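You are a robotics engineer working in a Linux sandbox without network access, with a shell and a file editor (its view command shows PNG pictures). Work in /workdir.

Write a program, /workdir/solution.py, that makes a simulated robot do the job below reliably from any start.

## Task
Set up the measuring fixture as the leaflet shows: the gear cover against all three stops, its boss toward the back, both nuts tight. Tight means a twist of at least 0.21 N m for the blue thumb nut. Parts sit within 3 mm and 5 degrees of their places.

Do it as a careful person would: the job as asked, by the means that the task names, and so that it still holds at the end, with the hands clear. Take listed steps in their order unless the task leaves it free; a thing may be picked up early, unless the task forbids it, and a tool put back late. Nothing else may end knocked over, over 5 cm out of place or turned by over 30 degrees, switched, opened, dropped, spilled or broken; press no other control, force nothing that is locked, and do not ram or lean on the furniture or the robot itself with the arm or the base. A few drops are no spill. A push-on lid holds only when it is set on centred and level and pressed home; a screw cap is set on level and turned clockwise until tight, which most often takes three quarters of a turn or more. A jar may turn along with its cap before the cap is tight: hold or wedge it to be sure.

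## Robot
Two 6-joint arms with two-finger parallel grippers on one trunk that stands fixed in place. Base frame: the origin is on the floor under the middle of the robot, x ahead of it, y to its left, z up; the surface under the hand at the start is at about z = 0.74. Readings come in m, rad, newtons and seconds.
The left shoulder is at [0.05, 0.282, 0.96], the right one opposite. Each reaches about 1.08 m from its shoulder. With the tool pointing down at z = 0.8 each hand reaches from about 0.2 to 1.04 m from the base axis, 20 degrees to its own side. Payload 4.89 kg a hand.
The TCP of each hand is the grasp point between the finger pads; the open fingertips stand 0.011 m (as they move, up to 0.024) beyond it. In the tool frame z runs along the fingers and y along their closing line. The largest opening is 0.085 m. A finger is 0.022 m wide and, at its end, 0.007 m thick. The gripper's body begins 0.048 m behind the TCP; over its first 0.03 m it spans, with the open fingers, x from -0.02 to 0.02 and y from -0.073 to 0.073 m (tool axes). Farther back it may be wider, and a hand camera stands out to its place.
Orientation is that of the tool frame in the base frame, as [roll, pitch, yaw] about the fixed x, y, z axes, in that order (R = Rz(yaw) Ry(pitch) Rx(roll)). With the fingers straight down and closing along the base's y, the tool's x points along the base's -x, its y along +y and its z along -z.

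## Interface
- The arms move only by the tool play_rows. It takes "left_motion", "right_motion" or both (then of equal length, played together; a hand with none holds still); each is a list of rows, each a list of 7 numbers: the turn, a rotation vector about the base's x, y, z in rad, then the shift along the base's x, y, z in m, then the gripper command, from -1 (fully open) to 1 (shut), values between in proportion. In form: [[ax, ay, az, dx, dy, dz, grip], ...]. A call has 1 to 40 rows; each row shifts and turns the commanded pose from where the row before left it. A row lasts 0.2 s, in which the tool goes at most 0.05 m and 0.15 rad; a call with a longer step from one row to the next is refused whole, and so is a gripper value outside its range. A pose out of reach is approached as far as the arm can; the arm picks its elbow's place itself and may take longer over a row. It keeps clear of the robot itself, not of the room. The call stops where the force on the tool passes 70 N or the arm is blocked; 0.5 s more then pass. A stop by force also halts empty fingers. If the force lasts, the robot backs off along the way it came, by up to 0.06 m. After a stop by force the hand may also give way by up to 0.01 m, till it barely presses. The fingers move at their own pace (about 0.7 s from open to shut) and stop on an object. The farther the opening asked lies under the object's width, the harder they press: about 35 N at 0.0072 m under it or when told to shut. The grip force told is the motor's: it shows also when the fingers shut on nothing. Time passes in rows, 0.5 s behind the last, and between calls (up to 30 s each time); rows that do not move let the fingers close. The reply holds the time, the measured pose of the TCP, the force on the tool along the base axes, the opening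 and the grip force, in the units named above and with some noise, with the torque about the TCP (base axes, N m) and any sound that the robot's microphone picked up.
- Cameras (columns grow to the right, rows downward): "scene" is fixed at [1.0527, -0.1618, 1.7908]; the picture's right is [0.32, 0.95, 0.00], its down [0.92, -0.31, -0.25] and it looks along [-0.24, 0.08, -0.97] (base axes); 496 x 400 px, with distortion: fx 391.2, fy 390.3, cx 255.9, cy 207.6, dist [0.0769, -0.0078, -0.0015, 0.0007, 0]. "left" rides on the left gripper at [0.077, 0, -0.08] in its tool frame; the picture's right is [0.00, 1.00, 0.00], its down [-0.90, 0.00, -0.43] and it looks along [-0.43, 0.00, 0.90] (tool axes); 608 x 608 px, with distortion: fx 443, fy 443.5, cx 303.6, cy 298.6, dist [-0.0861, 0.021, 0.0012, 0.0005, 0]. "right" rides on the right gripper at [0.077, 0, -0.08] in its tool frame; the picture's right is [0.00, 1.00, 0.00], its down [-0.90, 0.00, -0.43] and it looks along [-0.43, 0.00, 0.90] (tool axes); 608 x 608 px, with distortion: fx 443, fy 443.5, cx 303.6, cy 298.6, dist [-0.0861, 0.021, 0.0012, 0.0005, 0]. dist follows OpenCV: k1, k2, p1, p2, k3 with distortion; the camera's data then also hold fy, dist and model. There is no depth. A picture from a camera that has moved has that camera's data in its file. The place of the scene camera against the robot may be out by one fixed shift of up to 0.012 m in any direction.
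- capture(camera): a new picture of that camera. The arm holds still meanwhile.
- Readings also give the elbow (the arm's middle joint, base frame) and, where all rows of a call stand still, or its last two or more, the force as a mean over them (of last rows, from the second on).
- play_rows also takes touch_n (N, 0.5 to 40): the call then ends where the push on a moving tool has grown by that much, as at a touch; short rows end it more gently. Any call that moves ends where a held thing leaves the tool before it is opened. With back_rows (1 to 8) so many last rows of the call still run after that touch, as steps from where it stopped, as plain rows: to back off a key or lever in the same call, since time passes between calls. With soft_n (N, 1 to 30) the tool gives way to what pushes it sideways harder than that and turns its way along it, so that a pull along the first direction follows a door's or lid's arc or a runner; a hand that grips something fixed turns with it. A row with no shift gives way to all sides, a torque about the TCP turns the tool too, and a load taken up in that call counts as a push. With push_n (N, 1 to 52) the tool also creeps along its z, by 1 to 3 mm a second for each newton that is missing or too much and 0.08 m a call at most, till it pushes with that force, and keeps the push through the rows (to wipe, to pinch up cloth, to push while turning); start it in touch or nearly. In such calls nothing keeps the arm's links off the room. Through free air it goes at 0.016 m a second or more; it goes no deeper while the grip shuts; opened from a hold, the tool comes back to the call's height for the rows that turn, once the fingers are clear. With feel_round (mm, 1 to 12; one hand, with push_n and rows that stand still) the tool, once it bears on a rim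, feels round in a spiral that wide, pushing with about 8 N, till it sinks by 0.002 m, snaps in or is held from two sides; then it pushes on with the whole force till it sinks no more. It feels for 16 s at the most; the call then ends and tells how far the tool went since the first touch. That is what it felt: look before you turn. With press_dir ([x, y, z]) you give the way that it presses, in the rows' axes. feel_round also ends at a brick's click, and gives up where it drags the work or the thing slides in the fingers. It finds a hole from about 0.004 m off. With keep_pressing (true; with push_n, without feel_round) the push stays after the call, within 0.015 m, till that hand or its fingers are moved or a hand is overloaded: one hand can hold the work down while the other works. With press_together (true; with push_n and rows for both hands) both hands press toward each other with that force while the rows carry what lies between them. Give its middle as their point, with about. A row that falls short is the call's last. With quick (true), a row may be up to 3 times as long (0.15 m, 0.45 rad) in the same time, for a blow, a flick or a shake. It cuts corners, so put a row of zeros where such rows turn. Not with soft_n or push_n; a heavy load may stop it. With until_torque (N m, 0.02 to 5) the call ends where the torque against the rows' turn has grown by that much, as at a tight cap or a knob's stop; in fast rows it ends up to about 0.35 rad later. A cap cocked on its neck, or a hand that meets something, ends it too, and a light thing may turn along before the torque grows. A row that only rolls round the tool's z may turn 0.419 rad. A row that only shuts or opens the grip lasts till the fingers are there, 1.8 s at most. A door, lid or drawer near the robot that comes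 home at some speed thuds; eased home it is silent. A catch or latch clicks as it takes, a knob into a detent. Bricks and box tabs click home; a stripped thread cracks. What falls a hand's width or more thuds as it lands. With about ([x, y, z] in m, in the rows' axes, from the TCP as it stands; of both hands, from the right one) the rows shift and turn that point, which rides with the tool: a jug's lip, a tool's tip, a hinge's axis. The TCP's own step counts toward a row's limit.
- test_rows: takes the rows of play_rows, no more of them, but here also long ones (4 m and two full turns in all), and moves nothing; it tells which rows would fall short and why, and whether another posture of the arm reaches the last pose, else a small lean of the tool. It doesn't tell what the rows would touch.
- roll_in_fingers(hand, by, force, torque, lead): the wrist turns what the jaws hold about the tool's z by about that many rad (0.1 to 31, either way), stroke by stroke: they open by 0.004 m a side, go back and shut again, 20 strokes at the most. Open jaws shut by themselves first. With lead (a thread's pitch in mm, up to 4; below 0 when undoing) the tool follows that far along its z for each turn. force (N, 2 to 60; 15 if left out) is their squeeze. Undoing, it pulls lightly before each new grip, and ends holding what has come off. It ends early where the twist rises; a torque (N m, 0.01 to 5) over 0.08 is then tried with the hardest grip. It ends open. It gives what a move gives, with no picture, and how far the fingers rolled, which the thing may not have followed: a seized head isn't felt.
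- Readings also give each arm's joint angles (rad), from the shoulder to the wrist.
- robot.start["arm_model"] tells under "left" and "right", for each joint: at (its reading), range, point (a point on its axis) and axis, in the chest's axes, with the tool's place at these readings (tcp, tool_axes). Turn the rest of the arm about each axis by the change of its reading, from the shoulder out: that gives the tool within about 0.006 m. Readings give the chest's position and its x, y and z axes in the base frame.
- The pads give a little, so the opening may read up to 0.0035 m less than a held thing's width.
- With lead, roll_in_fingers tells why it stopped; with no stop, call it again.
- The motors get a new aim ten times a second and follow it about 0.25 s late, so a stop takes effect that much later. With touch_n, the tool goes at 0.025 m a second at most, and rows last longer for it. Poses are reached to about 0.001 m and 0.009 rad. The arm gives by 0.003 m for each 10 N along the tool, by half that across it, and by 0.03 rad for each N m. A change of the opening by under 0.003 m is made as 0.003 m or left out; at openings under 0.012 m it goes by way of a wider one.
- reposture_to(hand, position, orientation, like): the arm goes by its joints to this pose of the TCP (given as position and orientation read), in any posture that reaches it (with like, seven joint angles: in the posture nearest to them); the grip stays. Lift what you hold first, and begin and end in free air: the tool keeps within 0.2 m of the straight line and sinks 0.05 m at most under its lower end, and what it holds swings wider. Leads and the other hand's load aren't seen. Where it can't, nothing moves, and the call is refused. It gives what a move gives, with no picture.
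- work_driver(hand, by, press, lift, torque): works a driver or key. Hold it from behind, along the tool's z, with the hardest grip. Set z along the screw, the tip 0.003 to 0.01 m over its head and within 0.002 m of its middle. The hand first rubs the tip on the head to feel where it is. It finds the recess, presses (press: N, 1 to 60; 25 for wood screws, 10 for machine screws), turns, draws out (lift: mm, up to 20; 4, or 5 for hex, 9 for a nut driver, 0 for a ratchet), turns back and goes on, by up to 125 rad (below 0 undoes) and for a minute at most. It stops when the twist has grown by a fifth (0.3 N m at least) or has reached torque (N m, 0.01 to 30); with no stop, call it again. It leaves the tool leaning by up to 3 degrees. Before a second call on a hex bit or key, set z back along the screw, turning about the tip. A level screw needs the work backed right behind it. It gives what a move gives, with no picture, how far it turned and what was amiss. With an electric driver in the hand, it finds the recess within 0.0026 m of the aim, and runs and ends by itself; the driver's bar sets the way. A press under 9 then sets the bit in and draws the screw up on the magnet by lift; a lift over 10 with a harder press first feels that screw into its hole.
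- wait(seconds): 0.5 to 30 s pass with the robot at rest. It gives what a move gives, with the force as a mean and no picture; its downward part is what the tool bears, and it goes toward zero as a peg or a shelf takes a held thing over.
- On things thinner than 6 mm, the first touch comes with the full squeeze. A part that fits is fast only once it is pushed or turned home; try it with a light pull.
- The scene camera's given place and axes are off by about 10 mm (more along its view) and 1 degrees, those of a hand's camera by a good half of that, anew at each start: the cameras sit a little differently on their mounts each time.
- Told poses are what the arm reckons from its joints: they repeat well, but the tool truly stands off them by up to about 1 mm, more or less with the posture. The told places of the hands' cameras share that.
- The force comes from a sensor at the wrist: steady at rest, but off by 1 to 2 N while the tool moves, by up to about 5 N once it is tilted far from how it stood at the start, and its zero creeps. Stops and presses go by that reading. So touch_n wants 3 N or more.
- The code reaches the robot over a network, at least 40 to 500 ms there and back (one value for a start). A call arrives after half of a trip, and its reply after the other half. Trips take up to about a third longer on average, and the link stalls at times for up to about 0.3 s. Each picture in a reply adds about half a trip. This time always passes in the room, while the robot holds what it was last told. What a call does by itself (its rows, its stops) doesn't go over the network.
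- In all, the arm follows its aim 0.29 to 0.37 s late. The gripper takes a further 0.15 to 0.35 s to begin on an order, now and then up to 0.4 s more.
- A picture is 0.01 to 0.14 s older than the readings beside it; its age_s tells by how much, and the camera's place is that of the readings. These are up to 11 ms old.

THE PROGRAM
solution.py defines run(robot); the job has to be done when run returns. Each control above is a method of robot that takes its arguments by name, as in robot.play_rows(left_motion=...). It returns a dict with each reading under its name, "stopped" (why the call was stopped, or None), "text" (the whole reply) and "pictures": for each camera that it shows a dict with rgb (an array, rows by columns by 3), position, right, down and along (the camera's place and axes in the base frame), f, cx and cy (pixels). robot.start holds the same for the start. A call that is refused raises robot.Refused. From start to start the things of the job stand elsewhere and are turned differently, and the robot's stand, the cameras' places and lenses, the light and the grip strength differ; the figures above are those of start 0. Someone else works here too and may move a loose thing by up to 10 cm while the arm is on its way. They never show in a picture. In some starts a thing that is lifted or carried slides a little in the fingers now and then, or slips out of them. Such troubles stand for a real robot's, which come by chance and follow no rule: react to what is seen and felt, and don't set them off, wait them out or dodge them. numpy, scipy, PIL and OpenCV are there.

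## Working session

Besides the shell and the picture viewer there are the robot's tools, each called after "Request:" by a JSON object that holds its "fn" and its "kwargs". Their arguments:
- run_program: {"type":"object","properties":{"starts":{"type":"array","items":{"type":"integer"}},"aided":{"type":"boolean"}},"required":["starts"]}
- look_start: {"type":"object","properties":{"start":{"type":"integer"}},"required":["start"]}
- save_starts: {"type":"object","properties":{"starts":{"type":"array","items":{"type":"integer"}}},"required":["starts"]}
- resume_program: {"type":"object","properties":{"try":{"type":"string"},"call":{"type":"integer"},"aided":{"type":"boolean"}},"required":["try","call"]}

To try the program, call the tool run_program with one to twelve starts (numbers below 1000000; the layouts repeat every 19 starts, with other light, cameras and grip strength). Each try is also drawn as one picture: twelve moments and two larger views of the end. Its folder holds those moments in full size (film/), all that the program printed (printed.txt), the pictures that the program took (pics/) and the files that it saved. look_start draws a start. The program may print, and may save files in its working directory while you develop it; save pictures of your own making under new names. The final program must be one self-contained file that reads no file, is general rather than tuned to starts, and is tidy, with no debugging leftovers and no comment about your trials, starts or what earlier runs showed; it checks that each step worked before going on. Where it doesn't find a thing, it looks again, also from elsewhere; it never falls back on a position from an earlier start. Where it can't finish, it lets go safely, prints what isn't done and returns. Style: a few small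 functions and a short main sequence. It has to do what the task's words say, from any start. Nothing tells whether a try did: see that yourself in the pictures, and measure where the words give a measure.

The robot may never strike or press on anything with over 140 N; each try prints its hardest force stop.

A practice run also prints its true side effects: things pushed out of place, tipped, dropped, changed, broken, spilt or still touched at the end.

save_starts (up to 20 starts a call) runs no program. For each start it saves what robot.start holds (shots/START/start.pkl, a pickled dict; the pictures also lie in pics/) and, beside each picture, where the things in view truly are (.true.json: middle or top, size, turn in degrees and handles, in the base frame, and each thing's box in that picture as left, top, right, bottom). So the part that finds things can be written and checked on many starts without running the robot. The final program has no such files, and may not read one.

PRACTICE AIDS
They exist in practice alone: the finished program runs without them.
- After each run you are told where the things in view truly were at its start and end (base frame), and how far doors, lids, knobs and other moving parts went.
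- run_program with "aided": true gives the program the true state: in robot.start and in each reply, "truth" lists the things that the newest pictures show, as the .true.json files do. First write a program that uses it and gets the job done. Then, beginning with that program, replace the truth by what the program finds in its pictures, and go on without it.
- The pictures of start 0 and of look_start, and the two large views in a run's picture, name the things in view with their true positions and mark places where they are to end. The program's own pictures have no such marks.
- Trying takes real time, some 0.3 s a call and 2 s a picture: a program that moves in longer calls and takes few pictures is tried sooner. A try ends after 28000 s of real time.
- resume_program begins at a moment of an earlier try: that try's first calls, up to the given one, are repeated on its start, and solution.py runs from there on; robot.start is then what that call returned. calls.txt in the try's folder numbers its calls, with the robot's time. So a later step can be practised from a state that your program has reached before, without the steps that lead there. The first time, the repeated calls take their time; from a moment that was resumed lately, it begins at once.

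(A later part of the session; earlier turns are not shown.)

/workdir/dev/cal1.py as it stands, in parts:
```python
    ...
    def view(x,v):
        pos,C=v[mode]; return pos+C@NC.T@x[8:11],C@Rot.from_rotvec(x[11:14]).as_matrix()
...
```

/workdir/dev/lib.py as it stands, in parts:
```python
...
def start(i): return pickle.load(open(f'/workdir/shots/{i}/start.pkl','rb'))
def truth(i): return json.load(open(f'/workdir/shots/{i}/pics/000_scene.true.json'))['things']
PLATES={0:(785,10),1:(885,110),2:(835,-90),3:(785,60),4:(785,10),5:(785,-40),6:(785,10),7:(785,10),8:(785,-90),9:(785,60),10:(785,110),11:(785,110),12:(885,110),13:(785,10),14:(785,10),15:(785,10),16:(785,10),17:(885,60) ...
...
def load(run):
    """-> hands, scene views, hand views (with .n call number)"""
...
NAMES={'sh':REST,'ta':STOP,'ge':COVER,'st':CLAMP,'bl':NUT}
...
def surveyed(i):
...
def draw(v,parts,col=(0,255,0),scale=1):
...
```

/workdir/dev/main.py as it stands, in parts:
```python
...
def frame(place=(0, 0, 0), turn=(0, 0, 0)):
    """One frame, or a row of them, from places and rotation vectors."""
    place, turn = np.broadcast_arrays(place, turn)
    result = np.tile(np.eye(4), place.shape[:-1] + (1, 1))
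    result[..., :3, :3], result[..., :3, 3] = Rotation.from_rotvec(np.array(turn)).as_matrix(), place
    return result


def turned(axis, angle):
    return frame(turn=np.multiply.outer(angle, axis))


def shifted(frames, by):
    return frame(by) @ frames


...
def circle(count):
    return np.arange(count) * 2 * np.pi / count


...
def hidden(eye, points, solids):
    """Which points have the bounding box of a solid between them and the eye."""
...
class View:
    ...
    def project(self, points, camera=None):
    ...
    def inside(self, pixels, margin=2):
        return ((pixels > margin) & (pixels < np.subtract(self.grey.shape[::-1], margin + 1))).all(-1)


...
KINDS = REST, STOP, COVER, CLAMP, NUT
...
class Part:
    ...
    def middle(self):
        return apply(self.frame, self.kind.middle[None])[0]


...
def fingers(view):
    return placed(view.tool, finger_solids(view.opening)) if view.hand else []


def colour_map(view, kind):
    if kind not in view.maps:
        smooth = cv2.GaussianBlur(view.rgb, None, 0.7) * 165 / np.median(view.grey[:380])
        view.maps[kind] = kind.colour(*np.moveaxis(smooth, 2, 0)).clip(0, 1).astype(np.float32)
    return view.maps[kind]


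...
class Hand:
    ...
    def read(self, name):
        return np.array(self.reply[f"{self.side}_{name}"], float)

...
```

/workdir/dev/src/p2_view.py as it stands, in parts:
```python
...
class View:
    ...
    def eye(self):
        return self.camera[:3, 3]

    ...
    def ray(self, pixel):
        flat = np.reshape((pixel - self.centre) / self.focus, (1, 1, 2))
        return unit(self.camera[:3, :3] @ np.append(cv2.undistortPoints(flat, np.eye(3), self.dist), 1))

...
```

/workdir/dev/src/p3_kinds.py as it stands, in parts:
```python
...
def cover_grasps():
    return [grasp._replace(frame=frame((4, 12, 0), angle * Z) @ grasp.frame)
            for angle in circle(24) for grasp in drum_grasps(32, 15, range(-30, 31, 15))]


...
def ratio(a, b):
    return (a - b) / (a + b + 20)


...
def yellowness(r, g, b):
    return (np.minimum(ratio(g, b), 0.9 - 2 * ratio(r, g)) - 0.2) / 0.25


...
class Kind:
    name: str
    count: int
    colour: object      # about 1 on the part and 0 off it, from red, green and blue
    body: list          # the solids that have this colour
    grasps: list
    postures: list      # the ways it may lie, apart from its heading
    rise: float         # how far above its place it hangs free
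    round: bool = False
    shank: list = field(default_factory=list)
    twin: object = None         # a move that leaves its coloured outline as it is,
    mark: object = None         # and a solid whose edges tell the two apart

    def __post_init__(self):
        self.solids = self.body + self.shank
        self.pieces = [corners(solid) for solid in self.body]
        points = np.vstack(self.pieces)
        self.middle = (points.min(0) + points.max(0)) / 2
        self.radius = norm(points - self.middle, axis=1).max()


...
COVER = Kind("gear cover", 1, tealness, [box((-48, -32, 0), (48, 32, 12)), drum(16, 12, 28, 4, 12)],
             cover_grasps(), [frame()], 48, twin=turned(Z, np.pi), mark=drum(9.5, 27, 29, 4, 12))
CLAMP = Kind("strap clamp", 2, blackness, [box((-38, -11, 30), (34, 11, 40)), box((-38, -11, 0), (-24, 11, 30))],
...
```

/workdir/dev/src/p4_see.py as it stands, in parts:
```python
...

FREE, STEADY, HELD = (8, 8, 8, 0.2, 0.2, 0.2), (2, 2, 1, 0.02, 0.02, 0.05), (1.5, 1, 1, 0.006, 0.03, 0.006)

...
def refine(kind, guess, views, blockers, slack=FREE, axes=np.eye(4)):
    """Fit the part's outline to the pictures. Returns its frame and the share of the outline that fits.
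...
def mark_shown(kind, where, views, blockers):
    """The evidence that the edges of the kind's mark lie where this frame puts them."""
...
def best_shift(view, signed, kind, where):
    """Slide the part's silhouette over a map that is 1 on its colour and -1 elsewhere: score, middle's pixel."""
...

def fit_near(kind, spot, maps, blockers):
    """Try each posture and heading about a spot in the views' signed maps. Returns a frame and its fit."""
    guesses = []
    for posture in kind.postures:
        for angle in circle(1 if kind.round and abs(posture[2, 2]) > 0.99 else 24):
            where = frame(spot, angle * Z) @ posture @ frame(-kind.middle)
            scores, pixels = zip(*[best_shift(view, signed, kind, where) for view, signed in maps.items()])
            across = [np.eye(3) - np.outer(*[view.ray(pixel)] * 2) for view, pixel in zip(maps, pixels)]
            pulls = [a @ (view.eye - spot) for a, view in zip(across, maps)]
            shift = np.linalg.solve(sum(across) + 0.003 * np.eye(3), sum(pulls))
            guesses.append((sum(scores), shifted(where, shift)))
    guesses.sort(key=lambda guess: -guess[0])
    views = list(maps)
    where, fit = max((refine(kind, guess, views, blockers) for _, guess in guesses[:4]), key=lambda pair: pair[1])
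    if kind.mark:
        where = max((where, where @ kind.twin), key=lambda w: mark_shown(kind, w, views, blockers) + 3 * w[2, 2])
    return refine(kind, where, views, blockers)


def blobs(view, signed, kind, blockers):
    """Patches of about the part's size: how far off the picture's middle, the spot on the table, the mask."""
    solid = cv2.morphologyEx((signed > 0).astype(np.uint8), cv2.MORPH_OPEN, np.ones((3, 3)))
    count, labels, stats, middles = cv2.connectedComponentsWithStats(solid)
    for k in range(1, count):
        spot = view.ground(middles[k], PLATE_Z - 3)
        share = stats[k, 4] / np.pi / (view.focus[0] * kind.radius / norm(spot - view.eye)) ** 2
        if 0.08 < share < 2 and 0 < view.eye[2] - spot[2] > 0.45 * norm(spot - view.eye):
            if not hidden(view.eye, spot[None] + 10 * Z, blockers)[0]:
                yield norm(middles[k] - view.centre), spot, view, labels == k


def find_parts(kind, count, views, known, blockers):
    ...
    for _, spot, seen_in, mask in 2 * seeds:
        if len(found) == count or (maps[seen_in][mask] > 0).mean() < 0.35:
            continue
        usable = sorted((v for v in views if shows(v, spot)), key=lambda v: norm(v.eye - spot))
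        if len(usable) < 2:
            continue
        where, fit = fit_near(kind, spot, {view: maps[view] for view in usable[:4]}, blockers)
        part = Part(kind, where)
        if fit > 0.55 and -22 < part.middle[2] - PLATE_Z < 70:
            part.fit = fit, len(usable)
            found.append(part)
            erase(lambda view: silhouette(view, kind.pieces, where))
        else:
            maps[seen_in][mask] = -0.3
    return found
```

```bash
cd /workdir/dev; cat build.py hooks.py exp_survey.py lib.py t_see.py t_dry.py
```

```text
import glob, sys
src=''.join(open(f).read() for f in sorted(glob.glob('/workdir/dev/src/p*.py')))
for f in sys.argv[1:]: src+=open('/workdir/dev/'+f).read()
open('/workdir/solution.py','w').write(src)
print(len(src.splitlines()),'lines')


# ================================================================ DEV HOOKS
import pickle as _pickle, time as _time, traceback as _tb
np.set_printoptions(precision=2, suppress=True, linewidth=200)
_LOG = []
_TRACE = open('trace.txt', 'w')
def dbg(*a):
    print(*a, file=_TRACE, flush=True)
class _Spy:
    def __init__(s, robot):
        s._r = robot; s.start = robot.start; s.Refused = robot.Refused; s.n = 0
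    def __getattr__(s, name):
        def call(**kw):
            rep = getattr(s._r, name)(**kw); s.n += 1
            slim = {k: v for k, v in rep.items() if k not in ('text', 'pictures')}
            if name == 'capture':
                P = rep['pictures'][kw['camera']]; slim['picture'] = {k: v for k, v in P.items() if k != 'rgb'}
                dbg(f'#{s.n} capture', kw['camera'])
            else:
                h = 'left' if 'left_motion' in kw or kw.get('hand') == 'left' else 'right'
                extra = {k: v for k, v in rep.items() if not k.startswith(('left_', 'right_', 'chest', 'text', 'clock', 'pictures', 'truth', 'stopped', 'right joints', 'left joints'))}
                dbg(f'#{s.n} t={rep["clock"]}', h[0], len(kw.get(h + '_motion', [])), {k: v for k, v in kw.items() if 'motion' not in k} or '', 'p', np.array(rep[h + '_position']) * 1000, 'F', rep[h + '_force'], rep[h + '_torque'], 'w', round(rep[h + '_grip_width'] * 1000, 1), (rep['stopped'] or '')[:110], extra or '')
            _LOG.append((s.n, name, kw, slim))
            return rep
        return call
def _save():
    _pickle.dump(_LOG, open('log.pkl', 'wb'))
def run(robot):
    spy=_Spy(robot); world=World(spy)
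    try:
        find_workplace(world); dbg('scene plate',world.plate[:3,3],'leaflet',world.leaflet[:3,3])
        views=survey(world)
        dbg('plate',world.plate[:3,3],world.plate[1,0],[ (h.mount[:3,3],Rotation.from_matrix(h.mount[:3,:3]).as_rotvec()*1000) for h in world.hands],[len(v.holes[0]) for v in views])
    except Exception: print(_tb.format_exc())
    _save()
import glob, pickle, json, sys, time
import numpy as np
np.set_printoptions(precision=2, suppress=True, linewidth=200)
sys.path.insert(0,'/workdir/dev')
from mont import mont
SRC=''.join(open(f).read() for f in sorted(glob.glob('/workdir/dev/src/p*.py')))
open('/workdir/dev/main.py','w').write(SRC)
from main import *
def start(i): return pickle.load(open(f'/workdir/shots/{i}/start.pkl','rb'))
def truth(i): return json.load(open(f'/workdir/shots/{i}/pics/000_scene.true.json'))['things']
PLATES={0:(785,10),1:(885,110),2:(835,-90),3:(785,60),4:(785,10),5:(785,-40),6:(785,10),7:(785,10),8:(785,-90),9:(785,60),10:(785,110),11:(785,110),12:(885,110),13:(785,10),14:(785,10),15:(785,10),16:(785,10),17:(885,60),18:(785,10)}
def yawof(F): return np.degrees(np.arctan2(F[1,0],F[0,0]))
import re, os
class H:
    def __init__(s,side): s.side=side; s.mount=np.eye(4); s.w=85
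    def opening(s): return s.w
def load(run):
    """-> hands, scene views, hand views (with .n call number)"""
    d=f'/workdir/runs/{run}'; log=pickle.load(open(d+'/log.pkl','rb')); hs={k:H(k) for k in('right','left')}; S=[];V=[]; last=None
    files=[f for f in sorted(glob.glob(d+'/pics/*.png'),key=lambda f:int(os.path.basename(f).split('_')[0])) if not os.path.basename(f).startswith('000')]
    files=files[len(files)-sum(x[1]=='capture' for x in log):]
    for n,name,kw,rep in log:
        if name=='capture':
            c=kw['camera']; P=dict(rep['picture']); f=files.pop(0); assert c in f; P['rgb']=cv2.imread(f)[...,::-1]
            v=View(P,hs.get(c)); v.n=n; v.file=f; v.P=P; v.last=last; v.state=rep.get('state'); (S if c=='scene' else V).append(v)
        else:
            last=rep
            for h in hs: hs[h].w=rep[h+'_grip_width']*1000
    return list(hs.values()),S,V
def rv(F): return Rotation.from_matrix(F[:3,:3]).as_rotvec()
SURVEYS={**{i:f'009_start{i}' for i in (0,1,3,12)},**{i:f'010_start{i}' for i in (2,4,5,6,7,8,11,15,16,17)}}
NAMES={'sh':REST,'ta':STOP,'ge':COVER,'st':CLAMP,'bl':NUT}
CENTRE={REST:(0,0,3),STOP:(0,0,9),COVER:(0,0,14),CLAMP:(-2,0,20),NUT:(0,0,8.5)}
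def anchor(v,P):
    v.holes=find_holes(v,P)
    if len(v.holes[0])>=3:
        c=lambda x: v.camera@frame(x[:3],.003*x[3:])
        v.camera=c(least_squares(lambda x:np.r_[x,2*hole_errors(v,P,c(x)).ravel()],np.zeros(6),loss='soft_l1').x)
def surveyed(i):
    hs,S,V=load(SURVEYS[i]); P0=frame((*PLATES[i],764))
    for k,v in enumerate(V):
        if k in (0,1,2,3,8,9,10,11): v.holes=find_holes(v,find_plate(v,P0,30,0.05))
    P=calibrate(V,P0,hs)
    for v in V: v.holes=find_holes(v,P)
    P=calibrate(V,P,hs)
    for v in V: anchor(v,P)
    Ps=find_plate(S[0],frame((800,0,764)),300,.5); L=inv(Ps)@find_leaflet(S[0],Ps)
    return hs,S,V,P,L
def draw(v,parts,col=(0,255,0),scale=1):
    im=v.rgb[...,::-1].astype(np.uint8).copy()
    if scale!=1: im=cv2.resize(im,None,fx=scale,fy=scale,interpolation=cv2.INTER_CUBIC)
    for p in parts:
        for pcs,c in ((p.kind.pieces,col),([corners(p.kind.mark)] if p.kind.mark else [],(255,0,255))):
            if pcs:
                pts,_=outline(v,pcs,p.frame,[])
                for q in v.project(apply(p.frame,pts)): cv2.circle(im,tuple(((q+.5)*scale-.5).round().astype(int)),0,c,-1)
    return im
from lib import *
import main
out={}
for i in map(int,sys.argv[1:]) if len(sys.argv)>1 else sorted(SURVEYS):
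    hs,S,V,P,L=surveyed(i); B=placed(P,KIT+leaflet_solids(L,0)); t=time.time(); parts=[]
    T=[x for x in truth(i) if x['name'][:2] in NAMES]
    Lt=[x for x in truth(i) if 'leaflet' in x['name']][0]
    off=P[:3,3]-(*PLATES[i],764); msg=[]
    for kind in KINDS:
        F=find_parts(kind,kind.count,V,parts,B); parts+=F
        if len(F)<kind.count: msg.append(f'MISSING {kind.name}')
        for p in F:
            c=apply(p.frame,np.array([CENTRE[kind]]))[0]-off
            x=min((x for x in T if NAMES[x['name'][:2]] is kind),key=lambda x:norm(np.array(x['centre'])*1000-c))
            e=c-np.array(x['centre'])*1000; tilt=np.degrees(np.arccos(p.frame[2,2].clip(-1,1)))
            dy=0 if kind.round else (yawof(p.frame)-x['yaw']+180)%360-180
            bad=norm(e)>2 or abs(tilt-x['tilt'])>4 or abs(dy)>2 or p.fit[0]<.8
            msg.append(f"{kind.name[:4]}{'!'+str(e)+f' t{tilt-x['tilt']:.0f} y{dy:.0f}' if bad else f' {norm(e):.1f}'} ({p.fit[0]:.2f},{p.fit[1]})")
    print(i,f'{time.time()-t:.0f}s plate',off,round(P[1,0]*1000,1),'leaf',L[:2,3]-(np.array(Lt['centre'][:2])*1000+[96.5,0]-PLATES[i]),' '.join(msg))
    out[i]=(P,L,[(KINDS.index(p.kind),p.frame) for p in parts])
if len(sys.argv)==1: pickle.dump(out,open('worlds.pkl','wb'))
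# kinematic dry run of the survey with a fake robot: checks poses, routes and time
from lib import *
import main
class Fake:
    class Refused(Exception): pass
    def __init__(s,i):
        s.start=start(i); s.state=dict(s.start); s.t=0; s.n=0
        s.F={h:frame(np.array(s.start[h+'_position'])*1000,Rotation.from_euler('xyz',s.start[h+'_orientation']).as_rotvec()) for h in('left','right')}
    def play_rows(s,**kw):
        for h in('left','right'):
            for r in kw.get(h+'_motion',[]):
                assert norm(r[:3])<=.15*(3 if kw.get('quick') else 1) and norm(r[3:6])<=.05,r
                F=s.F[h]; p=F[:3,3]+np.array(r[3:6])*1000; F=frame(turn=r[:3])@F; F[:3,3]=p; s.F[h]=F; s.t+=.2
                s.state[h+'_grip_width']=(1-r[6])/2*.085
            s.state[h+'_position']=s.F[h][:3,3]/1000; s.state[h+'_orientation']=Rotation.from_matrix(s.F[h][:3,:3]).as_euler('xyz')
        s.t+=.8; s.n+=1
        return dict(s.state,stopped=None)
    def capture(s,camera):
        P=dict(s.start['pictures'][camera])
        if camera!='scene':
            C=s.F[camera]@CAMERA_MOUNT; P.update(position=C[:3,3]/1000,right=C[:3,0],down=C[:3,1],along=C[:3,2],rgb=P['rgb']*0+100)
        return dict(pictures={camera:P})
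if __name__=='__main__':
  for i in (0,1,2,12,17):
    r=Fake(i); w=World(r); t=time.time(); find_workplace(w); w.plate=frame((*PLATES[i],764))
    la=World.look_at
    def look_at(self,hand,spot,offset,twist=0):
        v=la(self,hand,spot,offset,twist); w.doubt=8
        a=Arm(hand,hand.aim[None])
        print('  ',hand.side,spot,offset,None if v is None else (v.eye-spot,hand.aim[:3,2],a.roll,a.spare),round(r.t,1)); return v
    w.look_at=look_at.__get__(w)
    survey(w); print(i,r.t,time.time()-t)
```

```bash
cd /workdir/dev; cat mont.py; nproc; cat > t_show.py <<'EOF'
from lib import *
import main
# usage: t_show.py kindidx start...
W=pickle.load(open('worlds.pkl','rb'))
k=int(sys.argv[1]); tiles=[]
for i in map(int,sys.argv[2:]):
    hs,S,V,P,L=surveyed(i); kind=KINDS[k]
    for kk,F in W[i][2]:
        if kk!=k: continue
        p=Part(kind,F); use=sorted((v for v in V if v.inside(v.project(p.middle[None]),25).all() and not hidden(v.eye,p.middle[None],fingers(v))[0]),key=lambda v:norm(v.eye-p.middle))[:2]
        for v in use:
            c=v.project(p.middle); r=int(v.focus[0]*kind.radius*1.8/norm(v.eye-p.middle)); sc=4
            im=draw(v,[p],scale=sc); t=cv2.getRectSubPix(im,(2*r*sc,2*r*sc),tuple((c*sc).astype(float)))
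            cm=cv2.getRectSubPix((colour_map(v,kind)*255).astype(np.uint8),(2*r,2*r),tuple(c.astype(float)))
            tiles.append(np.vstack([cv2.resize(t,(160,160),interpolation=cv2.INTER_AREA),cv2.cvtColor(cv2.resize(cm,(160,160)),cv2.COLOR_GRAY2BGR)]))
while len(tiles)%6: tiles.append(tiles[0]*0)
cv2.imwrite('a.png',np.vstack([np.hstack(tiles[j:j+6]) for j in range(0,len(tiles),6)]))
EOF
python3 t_show.py 0 0 3 7
```

```text
import cv2, numpy as np, sys
def mont(files, cols, out, scale=1.0, crop=None):
    ims=[cv2.imread(f) if isinstance(f,str) else f for f in files]
    if crop: ims=[i[crop[1]:crop[3],crop[0]:crop[2]] for i in ims]
    ims=[cv2.resize(i,None,fx=scale,fy=scale,interpolation=cv2.INTER_CUBIC if scale>1 else cv2.INTER_AREA) for i in ims]
    h=max(i.shape[0] for i in ims); w=max(i.shape[1] for i in ims)
    rows=(len(ims)+cols-1)//cols
    M=np.zeros((rows*h,cols*w,3),np.uint8)
    for k,i in enumerate(ims):
        r,c=divmod(k,cols); M[r*h:r*h+i.shape[0],c*w:c*w+i.shape[1]]=i
    cv2.imwrite(out,M)
if __name__=='__main__':
    out,cols,scale=sys.argv[1],int(sys.argv[2]),float(sys.argv[3])
    mont(sys.argv[4:],cols,out,scale)
2
```

View /workdir/dev/a.png

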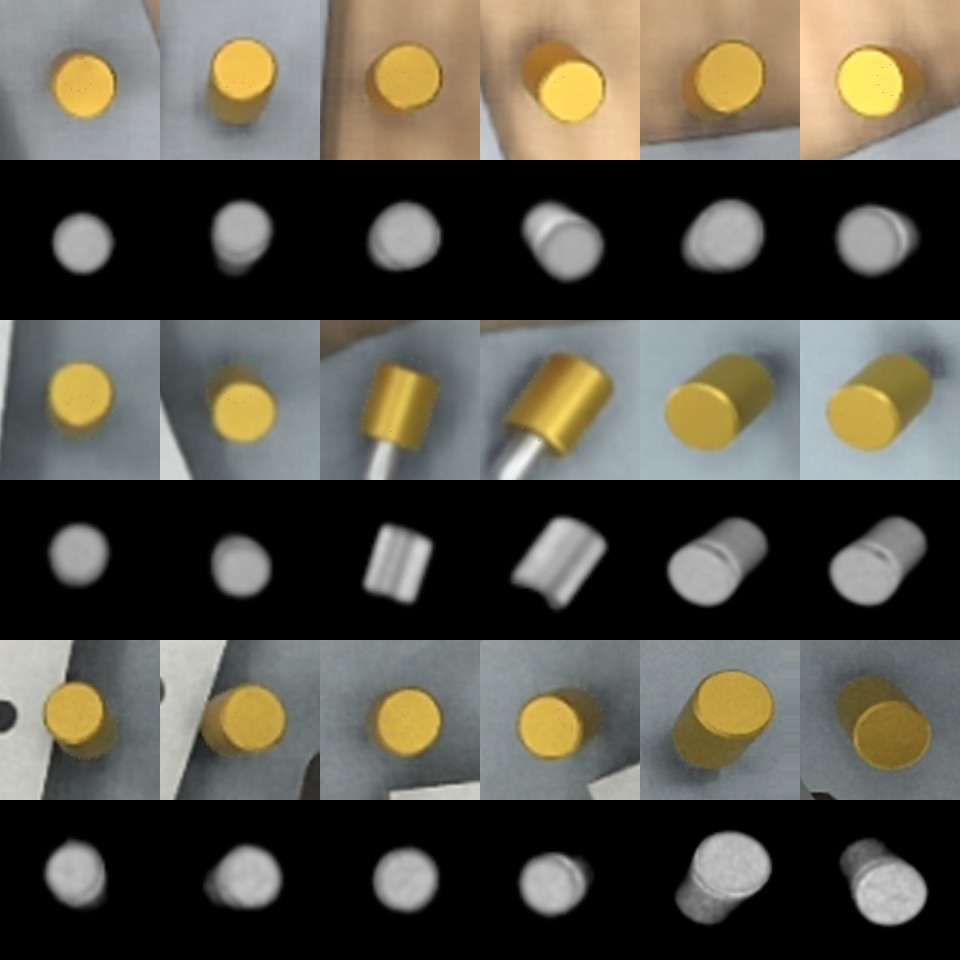

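```bash
cd /workdir/dev; python3 - <<'EOF'
import re
p='src/p3_kinds.py'; s=open(p).read()
s=s.replace("return (np.minimum(ratio(g, b), 0.9 - 2 * ratio(r, g)) - 0.2) / 0.25","return (ratio(g, b) - np.abs(ratio(r, g)) - 0.07) / 0.16")
s=s.replace("cover_grasps(), [frame()], 48,","cover_grasps(), turned(Y, [0, 0.01]), 48,")
s=s.replace("# the ways it may lie, apart from its heading","# the ways it may lie, apart from its heading; the first is level and the likeliest")
open(p,'w').write(s)
p='src/p4_see.py'; s=open(p).read()
s=s.replace("FREE, STEADY, HELD = (8, 8, 8, 0.2, 0.2, 0.2), (2, 2, 1, 0.02, 0.02, 0.05), (1.5, 1, 1, 0.006, 0.03, 0.006)",
"FREE, LEVEL = (8, 8, 8, 0.2, 0.2, 0.2), (8, 8, 8, 0.002, 0.002, 0.2)\nSTEADY, HELD = (2, 2, 1, 0.01, 0.01, 0.05), (1.5, 1, 1, 0.006, 0.03, 0.006)")
a=s.index("def fit_near"); b=s.index("def blobs")
s=s[:a]+'''def fit_near(kind, spot, maps, blockers):
    """Try each posture and heading about a spot in the views' signed maps. Returns a frame and its fit."""
    def guess(posture, angle):
        where = frame(spot, angle * Z) @ posture @ frame(-kind.middle)
        scores, pixels = zip(*[best_shift(view, signed, kind, where) for view, signed in maps.items()])
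        across = [np.eye(3) - np.outer(*[view.ray(pixel)] * 2) for view, pixel in zip(maps, pixels)]
        pulls = [a @ (view.eye - spot) for a, view in zip(across, maps)]
        return sum(scores), shifted(where, np.linalg.solve(sum(across) + 0.003 * np.eye(3), sum(pulls)))

    views, results = list(maps), []
    for rank, posture in enumerate(kind.postures):
        headings = circle(1 if kind.round and abs(posture[2, 2]) > 0.99 else 24)
        for _, where in sorted((guess(posture, angle) for angle in headings), key=lambda g: -g[0])[:2]:
            where, fit = refine(kind, where, views, blockers, FREE if rank else LEVEL)
            results.append((fit - 0.1 * (rank > 0), FREE if rank else LEVEL, where))
    _, slack, where = max(results, key=lambda result: result[0])
    if kind.mark:
        where = max((where, where @ kind.twin), key=lambda w: mark_shown(kind, w, views, blockers) + 3 * w[2, 2])
    return refine(kind, where, views, blockers, slack)


'''+s[b:]
open(p,'w').write(s)
EOF
time python3 t_see.py
```

```text
0 5s plate [-0.36  0.7  -0.15] 0.4 leaf [0. 0.] rest 0.2 (0.86,4) rest![-0.22  0.55 -1.88] t0 y0 (0.73,2) rest 0.5 (0.82,4) stop 0.4 (0.98,5) stop 0.5 (0.98,4) stop 0.3 (0.99,7) gear![ 0.04  0.08 -0.98] t0 y-0 (0.79,2) stra 0.7 (0.95,5) stra 1.8 (0.88,3) thum 0.9 (0.88,6) thum 0.7 (0.91,4)
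1 3s plate [-0.43 -0.17  0.1 ] -0.5 leaf [-1.21  1.39] rest![ 0.34 -0.24 -2.4 ] t0 y0 (0.71,2) rest 0.2 (0.92,10) rest![-0.36  0.45  0.5 ] t0 y0 (0.78,4) stop 0.7 (0.91,9) stop 0.6 (0.99,4) stop 0.2 (0.94,3) gear 1.0 (0.97,2) stra 0.5 (0.88,8) stra 0.7 (0.88,5) thum 0.6 (0.92,4) thum 0.8 (0.87,7)
2 4s plate [-0.6  -0.14 -0.31] -0.1 leaf [0.04 1.63] rest 0.5 (0.91,5) rest![-0.13  0.15 -0.83] t0 y0 (0.70,9) rest 0.1 (0.88,4) stop 0.4 (0.96,3) stop 0.1 (0.99,7) stop![-0.64 -0.35 -0.56] t-8 y0 (0.97,2) gear 1.0 (0.92,2) stra 0.8 (0.86,4) stra![-0.31  0.   -3.5 ] t-4 y1 (0.74,5) thum 0.7 (0.82,3) thum 1.0 (0.92,6)
3 3s plate [ 0.36 -1.35  0.57] -0.5 leaf [-19.5   0. ] rest 0.4 (0.81,4) rest![-1.07 -0.71 -1.98] t-15 y0 (0.85,4) rest 0.2 (0.99,9) stop 0.2 (0.99,8) stop 0.1 (0.98,4) stop 0.2 (0.99,4) gear 0.5 (0.96,2) stra 0.4 (0.91,3) stra 0.9 (0.94,3) thum 1.0 (0.92,6) thum 0.9 (0.90,6)
4 5s plate [-0.34 -0.11 -0.57] 0.5 leaf [-3.25  0.1 ] rest 0.5 (0.84,4) rest 0.4 (0.80,3) rest 0.4 (0.84,7) stop 0.4 (0.97,4) stop 0.3 (0.99,3) stop 0.2 (0.99,8) gear![-0.14  0.09 -0.48] t0 y0 (0.75,2) stra 0.9 (0.90,6) stra 0.5 (0.92,3) thum 0.9 (0.88,4) thum 0.9 (0.92,6)
5 4s plate [0.63 0.52 0.42] 0.7 leaf [0. 0.] rest 0.7 (0.81,4) rest 1.0 (0.82,6) rest![-0.33 -0.55 -2.41] t-11 y0 (0.89,2) stop 0.3 (0.98,3) stop 1.0 (1.00,9) stop 1.9 (0.95,4) gear 0.3 (0.96,2) stra 0.9 (0.86,5) stra 1.6 (0.91,6) thum 0.8 (0.90,4) thum 0.8 (0.90,5)
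6 3s plate [ 0.97 -0.9   0.54] -0.3 leaf [-9.5  6.5] rest 0.7 (0.86,4) rest![-0.37 -0.1  -0.35] t0 y0 (0.78,3) rest 0.5 (0.92,10) stop 0.4 (0.99,4) stop 0.6 (0.99,3) stop 0.2 (0.98,11) gear 1.3 (0.95,2) stra 0.8 (0.93,5) stra![ 0.43 -1.04 -2.13] t1 y-1 (0.89,3) thum 0.5 (0.91,2) thum 1.0 (0.92,6)
7 4s plate [0.59 0.75 0.6 ] 0.6 leaf [-3.21 -1.4 ] rest 0.7 (0.85,6) rest 1.1 (0.85,4) rest 0.4 (0.96,9) stop 0.7 (0.95,4) stop 0.2 (0.98,12) stop 0.5 (0.81,3) gear 0.7 (0.90,2) stra 0.8 (0.85,3) stra 1.6 (0.90,2) thum 1.0 (0.89,4) thum 0.8 (0.91,5)
8 3s plate [-0.55  0.3  -0.54] 0.5 leaf [-5.5  1. ] rest 0.4 (0.88,4) rest 0.4 (0.86,4) rest 0.2 (0.85,6) stop 0.2 (0.99,6) stop 0.4 (0.94,7) stop 0.2 (0.99,4) gear 0.6 (0.86,3) stra 1.0 (0.85,2) stra 0.6 (0.85,3) thum 0.7 (0.93,5) thum 0.8 (0.93,6)
11 4s plate [-0.62  0.03 -0.01] 0.6 leaf [-1.66 -3.36] rest 0.4 (0.82,4) rest 0.1 (0.87,4) rest![-0.06  0.4  -1.92] t0 y0 (0.76,2) stop 0.2 (0.99,4) stop 0.1 (0.99,11) stop 0.1 (0.98,5) gear![-0.11  0.25 -1.38] t0 y0 (0.78,2) stra 0.4 (0.82,6) stra 0.9 (0.87,2) thum 0.7 (0.92,4) thum 1.0 (0.91,6)
12 4s plate [-0.33 -0.46 -1.07] -1.4 leaf [-5.34 -0.69] rest![-0.3  0.4 -2.4] t0 y0 (0.55,2) rest![-0.33 -0.07 -0.22] t0 y0 (0.79,4) rest![-0.19  0.41 -0.68] t0 y0 (0.78,9) stop 1.0 (0.98,2) stop 0.6 (0.94,4) stop 0.2 (0.98,8) gear 1.1 (0.88,2) stra![ 0.54 -0.02 -1.13] t1 y1 (0.79,6) stra 0.2 (0.98,3) thum 0.7 (0.91,4) thum 1.0 (0.89,7)
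15 4s plate [-0.34 -1.09 -0.18] 0.1 leaf [-4.71 -1.43] rest 0.5 (0.82,4) rest 0.3 (0.93,5) rest 0.3 (0.90,8) stop 0.2 (0.97,4) stop 0.1 (0.99,5) stop 0.3 (0.98,9) gear 0.6 (0.94,2) stra 0.3 (0.93,4) stra 0.9 (0.90,3) thum 0.8 (0.90,4) thum 0.9 (0.93,6)
16 4s plate [-0.67  1.03 -0.91] 0.8 leaf [1.8  1.82] rest 0.4 (0.86,6) rest 0.6 (0.88,4) rest 0.2 (0.85,6) stop 0.4 (0.97,4) stop 0.5 (0.99,5) stop 0.4 (0.95,4) gear 0.8 (0.87,2) stra![-0.42  0.33 -0.13] t-5 y-0 (0.87,3) stra 0.7 (0.93,4) thum 1.0 (0.94,2) thum 0.9 (0.89,6)
17 5s plate [-0.59 -0.96 -0.21] -1.6 leaf [-1.5 -1.5] rest 0.6 (0.86,5) rest![-0.22  0.29 -0.61] t0 y0 (0.67,4) rest![-0.2   0.18 -0.58] t0 y0 (0.70,10) stop 0.9 (0.98,5) stop 0.5 (0.94,4) stop![-0.83  0.17  0.27] t-4 y0 (0.96,2) gear 0.6 (0.92,2) stra 0.8 (0.89,6) stra 1.1 (0.87,3) thum 1.0 (0.83,3) thum 1.1 (0.92,7)
real	1m28.377s
user	1m26.828s
sys	0m4.526s
```

```bash
cd /workdir/dev; sed -i 's/cv2.circle(im,tuple(((q+.5)\*scale-.5).round().astype(int)),0,c,-1)/cv2.circle(im,tuple(((q+.5)*scale-.5).round().astype(int)),scale\/\/2,c,-1)/' lib.py; python3 t_show.py 0 12 1 17
```

```text
(no output)
```

View /workdir/dev/a.png

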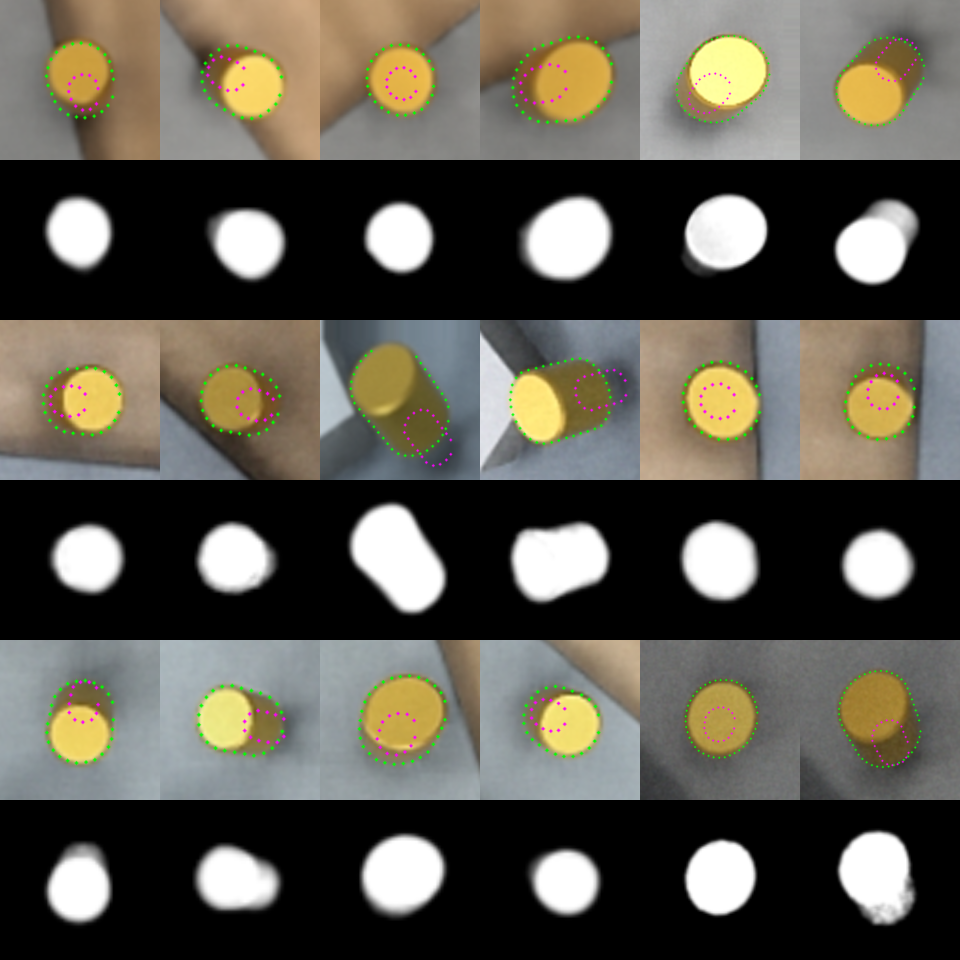

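```bash
cd /workdir/dev; python3 - <<'EOF'
from lib import *
for i in range(19):
    s=''
    for x in truth(i):
        if x['name'][:2] in NAMES and (x['tilt']>1 or x['name'][:2] in('st',)):
            s+=f" | {x['name'][:2]} {(np.array(x['centre'])*1000-(*PLATES[i],764)).round().astype(int)} t{x['tilt']:.0f} y{x['yaw']:.0f}"
    print(i,PLATES[i],len([x for x in truth(i) if x['name'][:2] in NAMES]),s)
EOF
```

```text
0 (785, 10) 11  | st [ 160 -372  -12] t21 y100 | st [ 122 -216   -8] t28 y-100
1 (885, 110) 11  | ta [ -55 -309   -4] t62 y-138 | ta [  25 -197   -8] t90 y91 | st [ 138 -284   -8] t28 y-143 | st [ 123 -191   -8] t28 y-151
2 (835, -90) 11  | ta [-192 -321  -16] t90 y-92 | ta [-134 -270   -8] t90 y90 | st [  39 -274   -8] t28 y162 | st [ 156 -179  -11] t35 y-40
3 (785, 60) 11  | sh [-119 -337   -8] t90 y140 | st [  60 -160    4] t0 y15 | st [ 189 -213  -13] t90 y-92
4 (785, 10) 11  | st [  68 -206    4] t0 y-41 | st [ 169 -326  -11] t35 y-7
5 (785, -40) 11  | sh [-192 -178  -16] t90 y-90 | ta [ -19 -390  -16] t90 y-1 | ta [ -46 -147   -8] t90 y-71 | st [ 106 -333   -8] t28 y54 | st [ 142 -156  -11] t35 y11
6 (785, 10) 11  | st [ 117 -153    4] t0 y-159 | st [ 165 -342  -11] t35 y8
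7 (785, 10) 11  | ta [  24 -289   -8] t90 y-94 | ta [-191 -169  -16] t90 y88 | st [ 140 -293   -8] t28 y90 | st [ 168 -227  -11] t35 y0
8 (785, -90) 11  | st [ 106 -313   -8] t28 y-45 | st [  91 -174    4] t0 y99
9 (785, 60) 11  | st [ 187 -337  -16] t28 y65 | st [ 100 -198   -8] t28 y-179
10 (785, 110) 11  | st [  82 -304   -8] t28 y-79 | st [ 140 -214   -8] t28 y-120
11 (785, 110) 11  | st [ 140 -351  -11] t35 y-126 | st [ 127 -154   -8] t28 y139
12 (885, 110) 11  | st [ 117 -393  -13] t90 y14 | st [ 185 -167  -11] t35 y-28
13 (785, 10) 11  | st [ 178 -269  -11] t35 y-3 | st [ 176 -351  -16] t28 y52
14 (785, 10) 11  | st [ 161 -276  -12] t21 y118 | st [ 113 -157   -8] t28 y-150
15 (785, 10) 11  | st [ 175 -156  -13] t90 y111 | st [ 120 -283   -8] t28 y-92
16 (785, 10) 11  | ta [-134 -168   -8] t90 y89 | st [ 125 -267    2] t5 y173 | st [ 146 -188   -8] t28 y116
17 (885, 60) 11  | ta [-196 -349  -16] t90 y89 | ta [-131 -137   -8] t90 y-126 | st [ 156 -365  -11] t35 y-65 | st [ 144 -181   -8] t28 y-63
18 (785, 10) 11  | st [ 151 -245   -8] t28 y96 | st [ 108 -401  -16] t28 y-62
```

```bash
cd /workdir/dev; python3 - <<'EOF'
p='src/p3_kinds.py'; s=open(p).read()
s=s.replace("turned(Y, [0, 0.01]), 48,","turned(Y, [0, 0.1]), 48,")
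s=s.replace("the first is level and the likeliest","the first is the likeliest")
open(p,'w').write(s)
p='src/p4_see.py'; s=open(p).read()
old=s[s.index("        headings = circle(1 if"):s.index("    _, slack, where = max(results")]
new='''        headings = circle(1 if kind.round and abs(posture[2, 2]) > 0.99 else 24)
        slack = LEVEL if np.abs(posture[2, :3]).max() > 0.999 else FREE
        for _, where in sorted((guess(posture, angle) for angle in headings), key=lambda g: -g[0])[:2]:
            where, fit = refine(kind, where, views, blockers, slack)
            results.append((fit - 0.05 * (rank > 0) - 0.05 * (slack is FREE), slack, where))
'''
s=s.replace(old,new).replace("if fit > 0.55 and","if fit > 0.5 and")
open(p,'w').write(s)
EOF
python3 t_see.py | sed 's/ [a-z]\{4\} [0-9.]* ([0-9.,]*)//g'; python3 t_show.py 1 1 2 5 7
```

```text
0 4s plate [-0.36  0.7  -0.15] 0.4 leaf [0. 0.] rest![-0.22  0.55 -1.88] t0 y0 (0.73,2) gear![ 0.04  0.08 -0.98] t0 y-0 (0.79,2)
1 3s plate [-0.43 -0.17  0.1 ] -0.5 leaf [-1.21  1.39] rest![ 0.34 -0.24 -2.4 ] t0 y0 (0.71,2) rest![-0.36  0.45  0.5 ] t0 y0 (0.78,4)
2 4s plate [-0.6  -0.14 -0.31] -0.1 leaf [0.04 1.63] rest![-0.13  0.15 -0.83] t0 y0 (0.70,9) stra![-0.31  0.   -3.5 ] t-4 y1 (0.74,5)
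3 3s plate [ 0.36 -1.35  0.57] -0.5 leaf [-19.5   0. ]
4 4s plate [-0.34 -0.11 -0.57] 0.5 leaf [-3.25  0.1 ] gear![-0.14  0.09 -0.48] t0 y0 (0.75,2)
5 4s plate [0.63 0.52 0.42] 0.7 leaf [0. 0.] rest![-0.38 -0.48 -2.42] t-11 y0 (0.89,2)
6 3s plate [ 0.97 -0.9   0.54] -0.3 leaf [-9.5  6.5] rest![-0.37 -0.1  -0.35] t0 y0 (0.78,3) stra![ 0.43 -1.04 -2.13] t1 y-1 (0.89,3)
7 4s plate [0.59 0.75 0.6 ] 0.6 leaf [-3.21 -1.4 ]
8 3s plate [-0.55  0.3  -0.54] 0.5 leaf [-5.5  1. ]
11 4s plate [-0.62  0.03 -0.01] 0.6 leaf [-1.66 -3.36] rest![-0.06  0.4  -1.92] t0 y0 (0.76,2) gear![-0.11  0.25 -1.38] t0 y0 (0.78,2)
12 4s plate [-0.33 -0.46 -1.07] -1.4 leaf [-5.34 -0.69] rest![-0.3  0.4 -2.4] t0 y0 (0.55,2) rest![-0.33 -0.07 -0.22] t0 y0 (0.79,4) rest![-0.19  0.41 -0.68] t0 y0 (0.78,9) stra![ 0.54 -0.02 -1.13] t1 y1 (0.79,6)
15 4s plate [-0.34 -1.09 -0.18] 0.1 leaf [-4.71 -1.43]
16 4s plate [-0.67  1.03 -0.91] 0.8 leaf [1.8  1.82] stra![-0.42  0.33 -0.13] t-5 y-0 (0.87,3)
17 5s plate [-0.59 -0.96 -0.21] -1.6 leaf [-1.5 -1.5] rest![-0.22  0.29 -0.61] t0 y0 (0.67,4) rest![-0.2   0.18 -0.58] t0 y0 (0.70,10)
```

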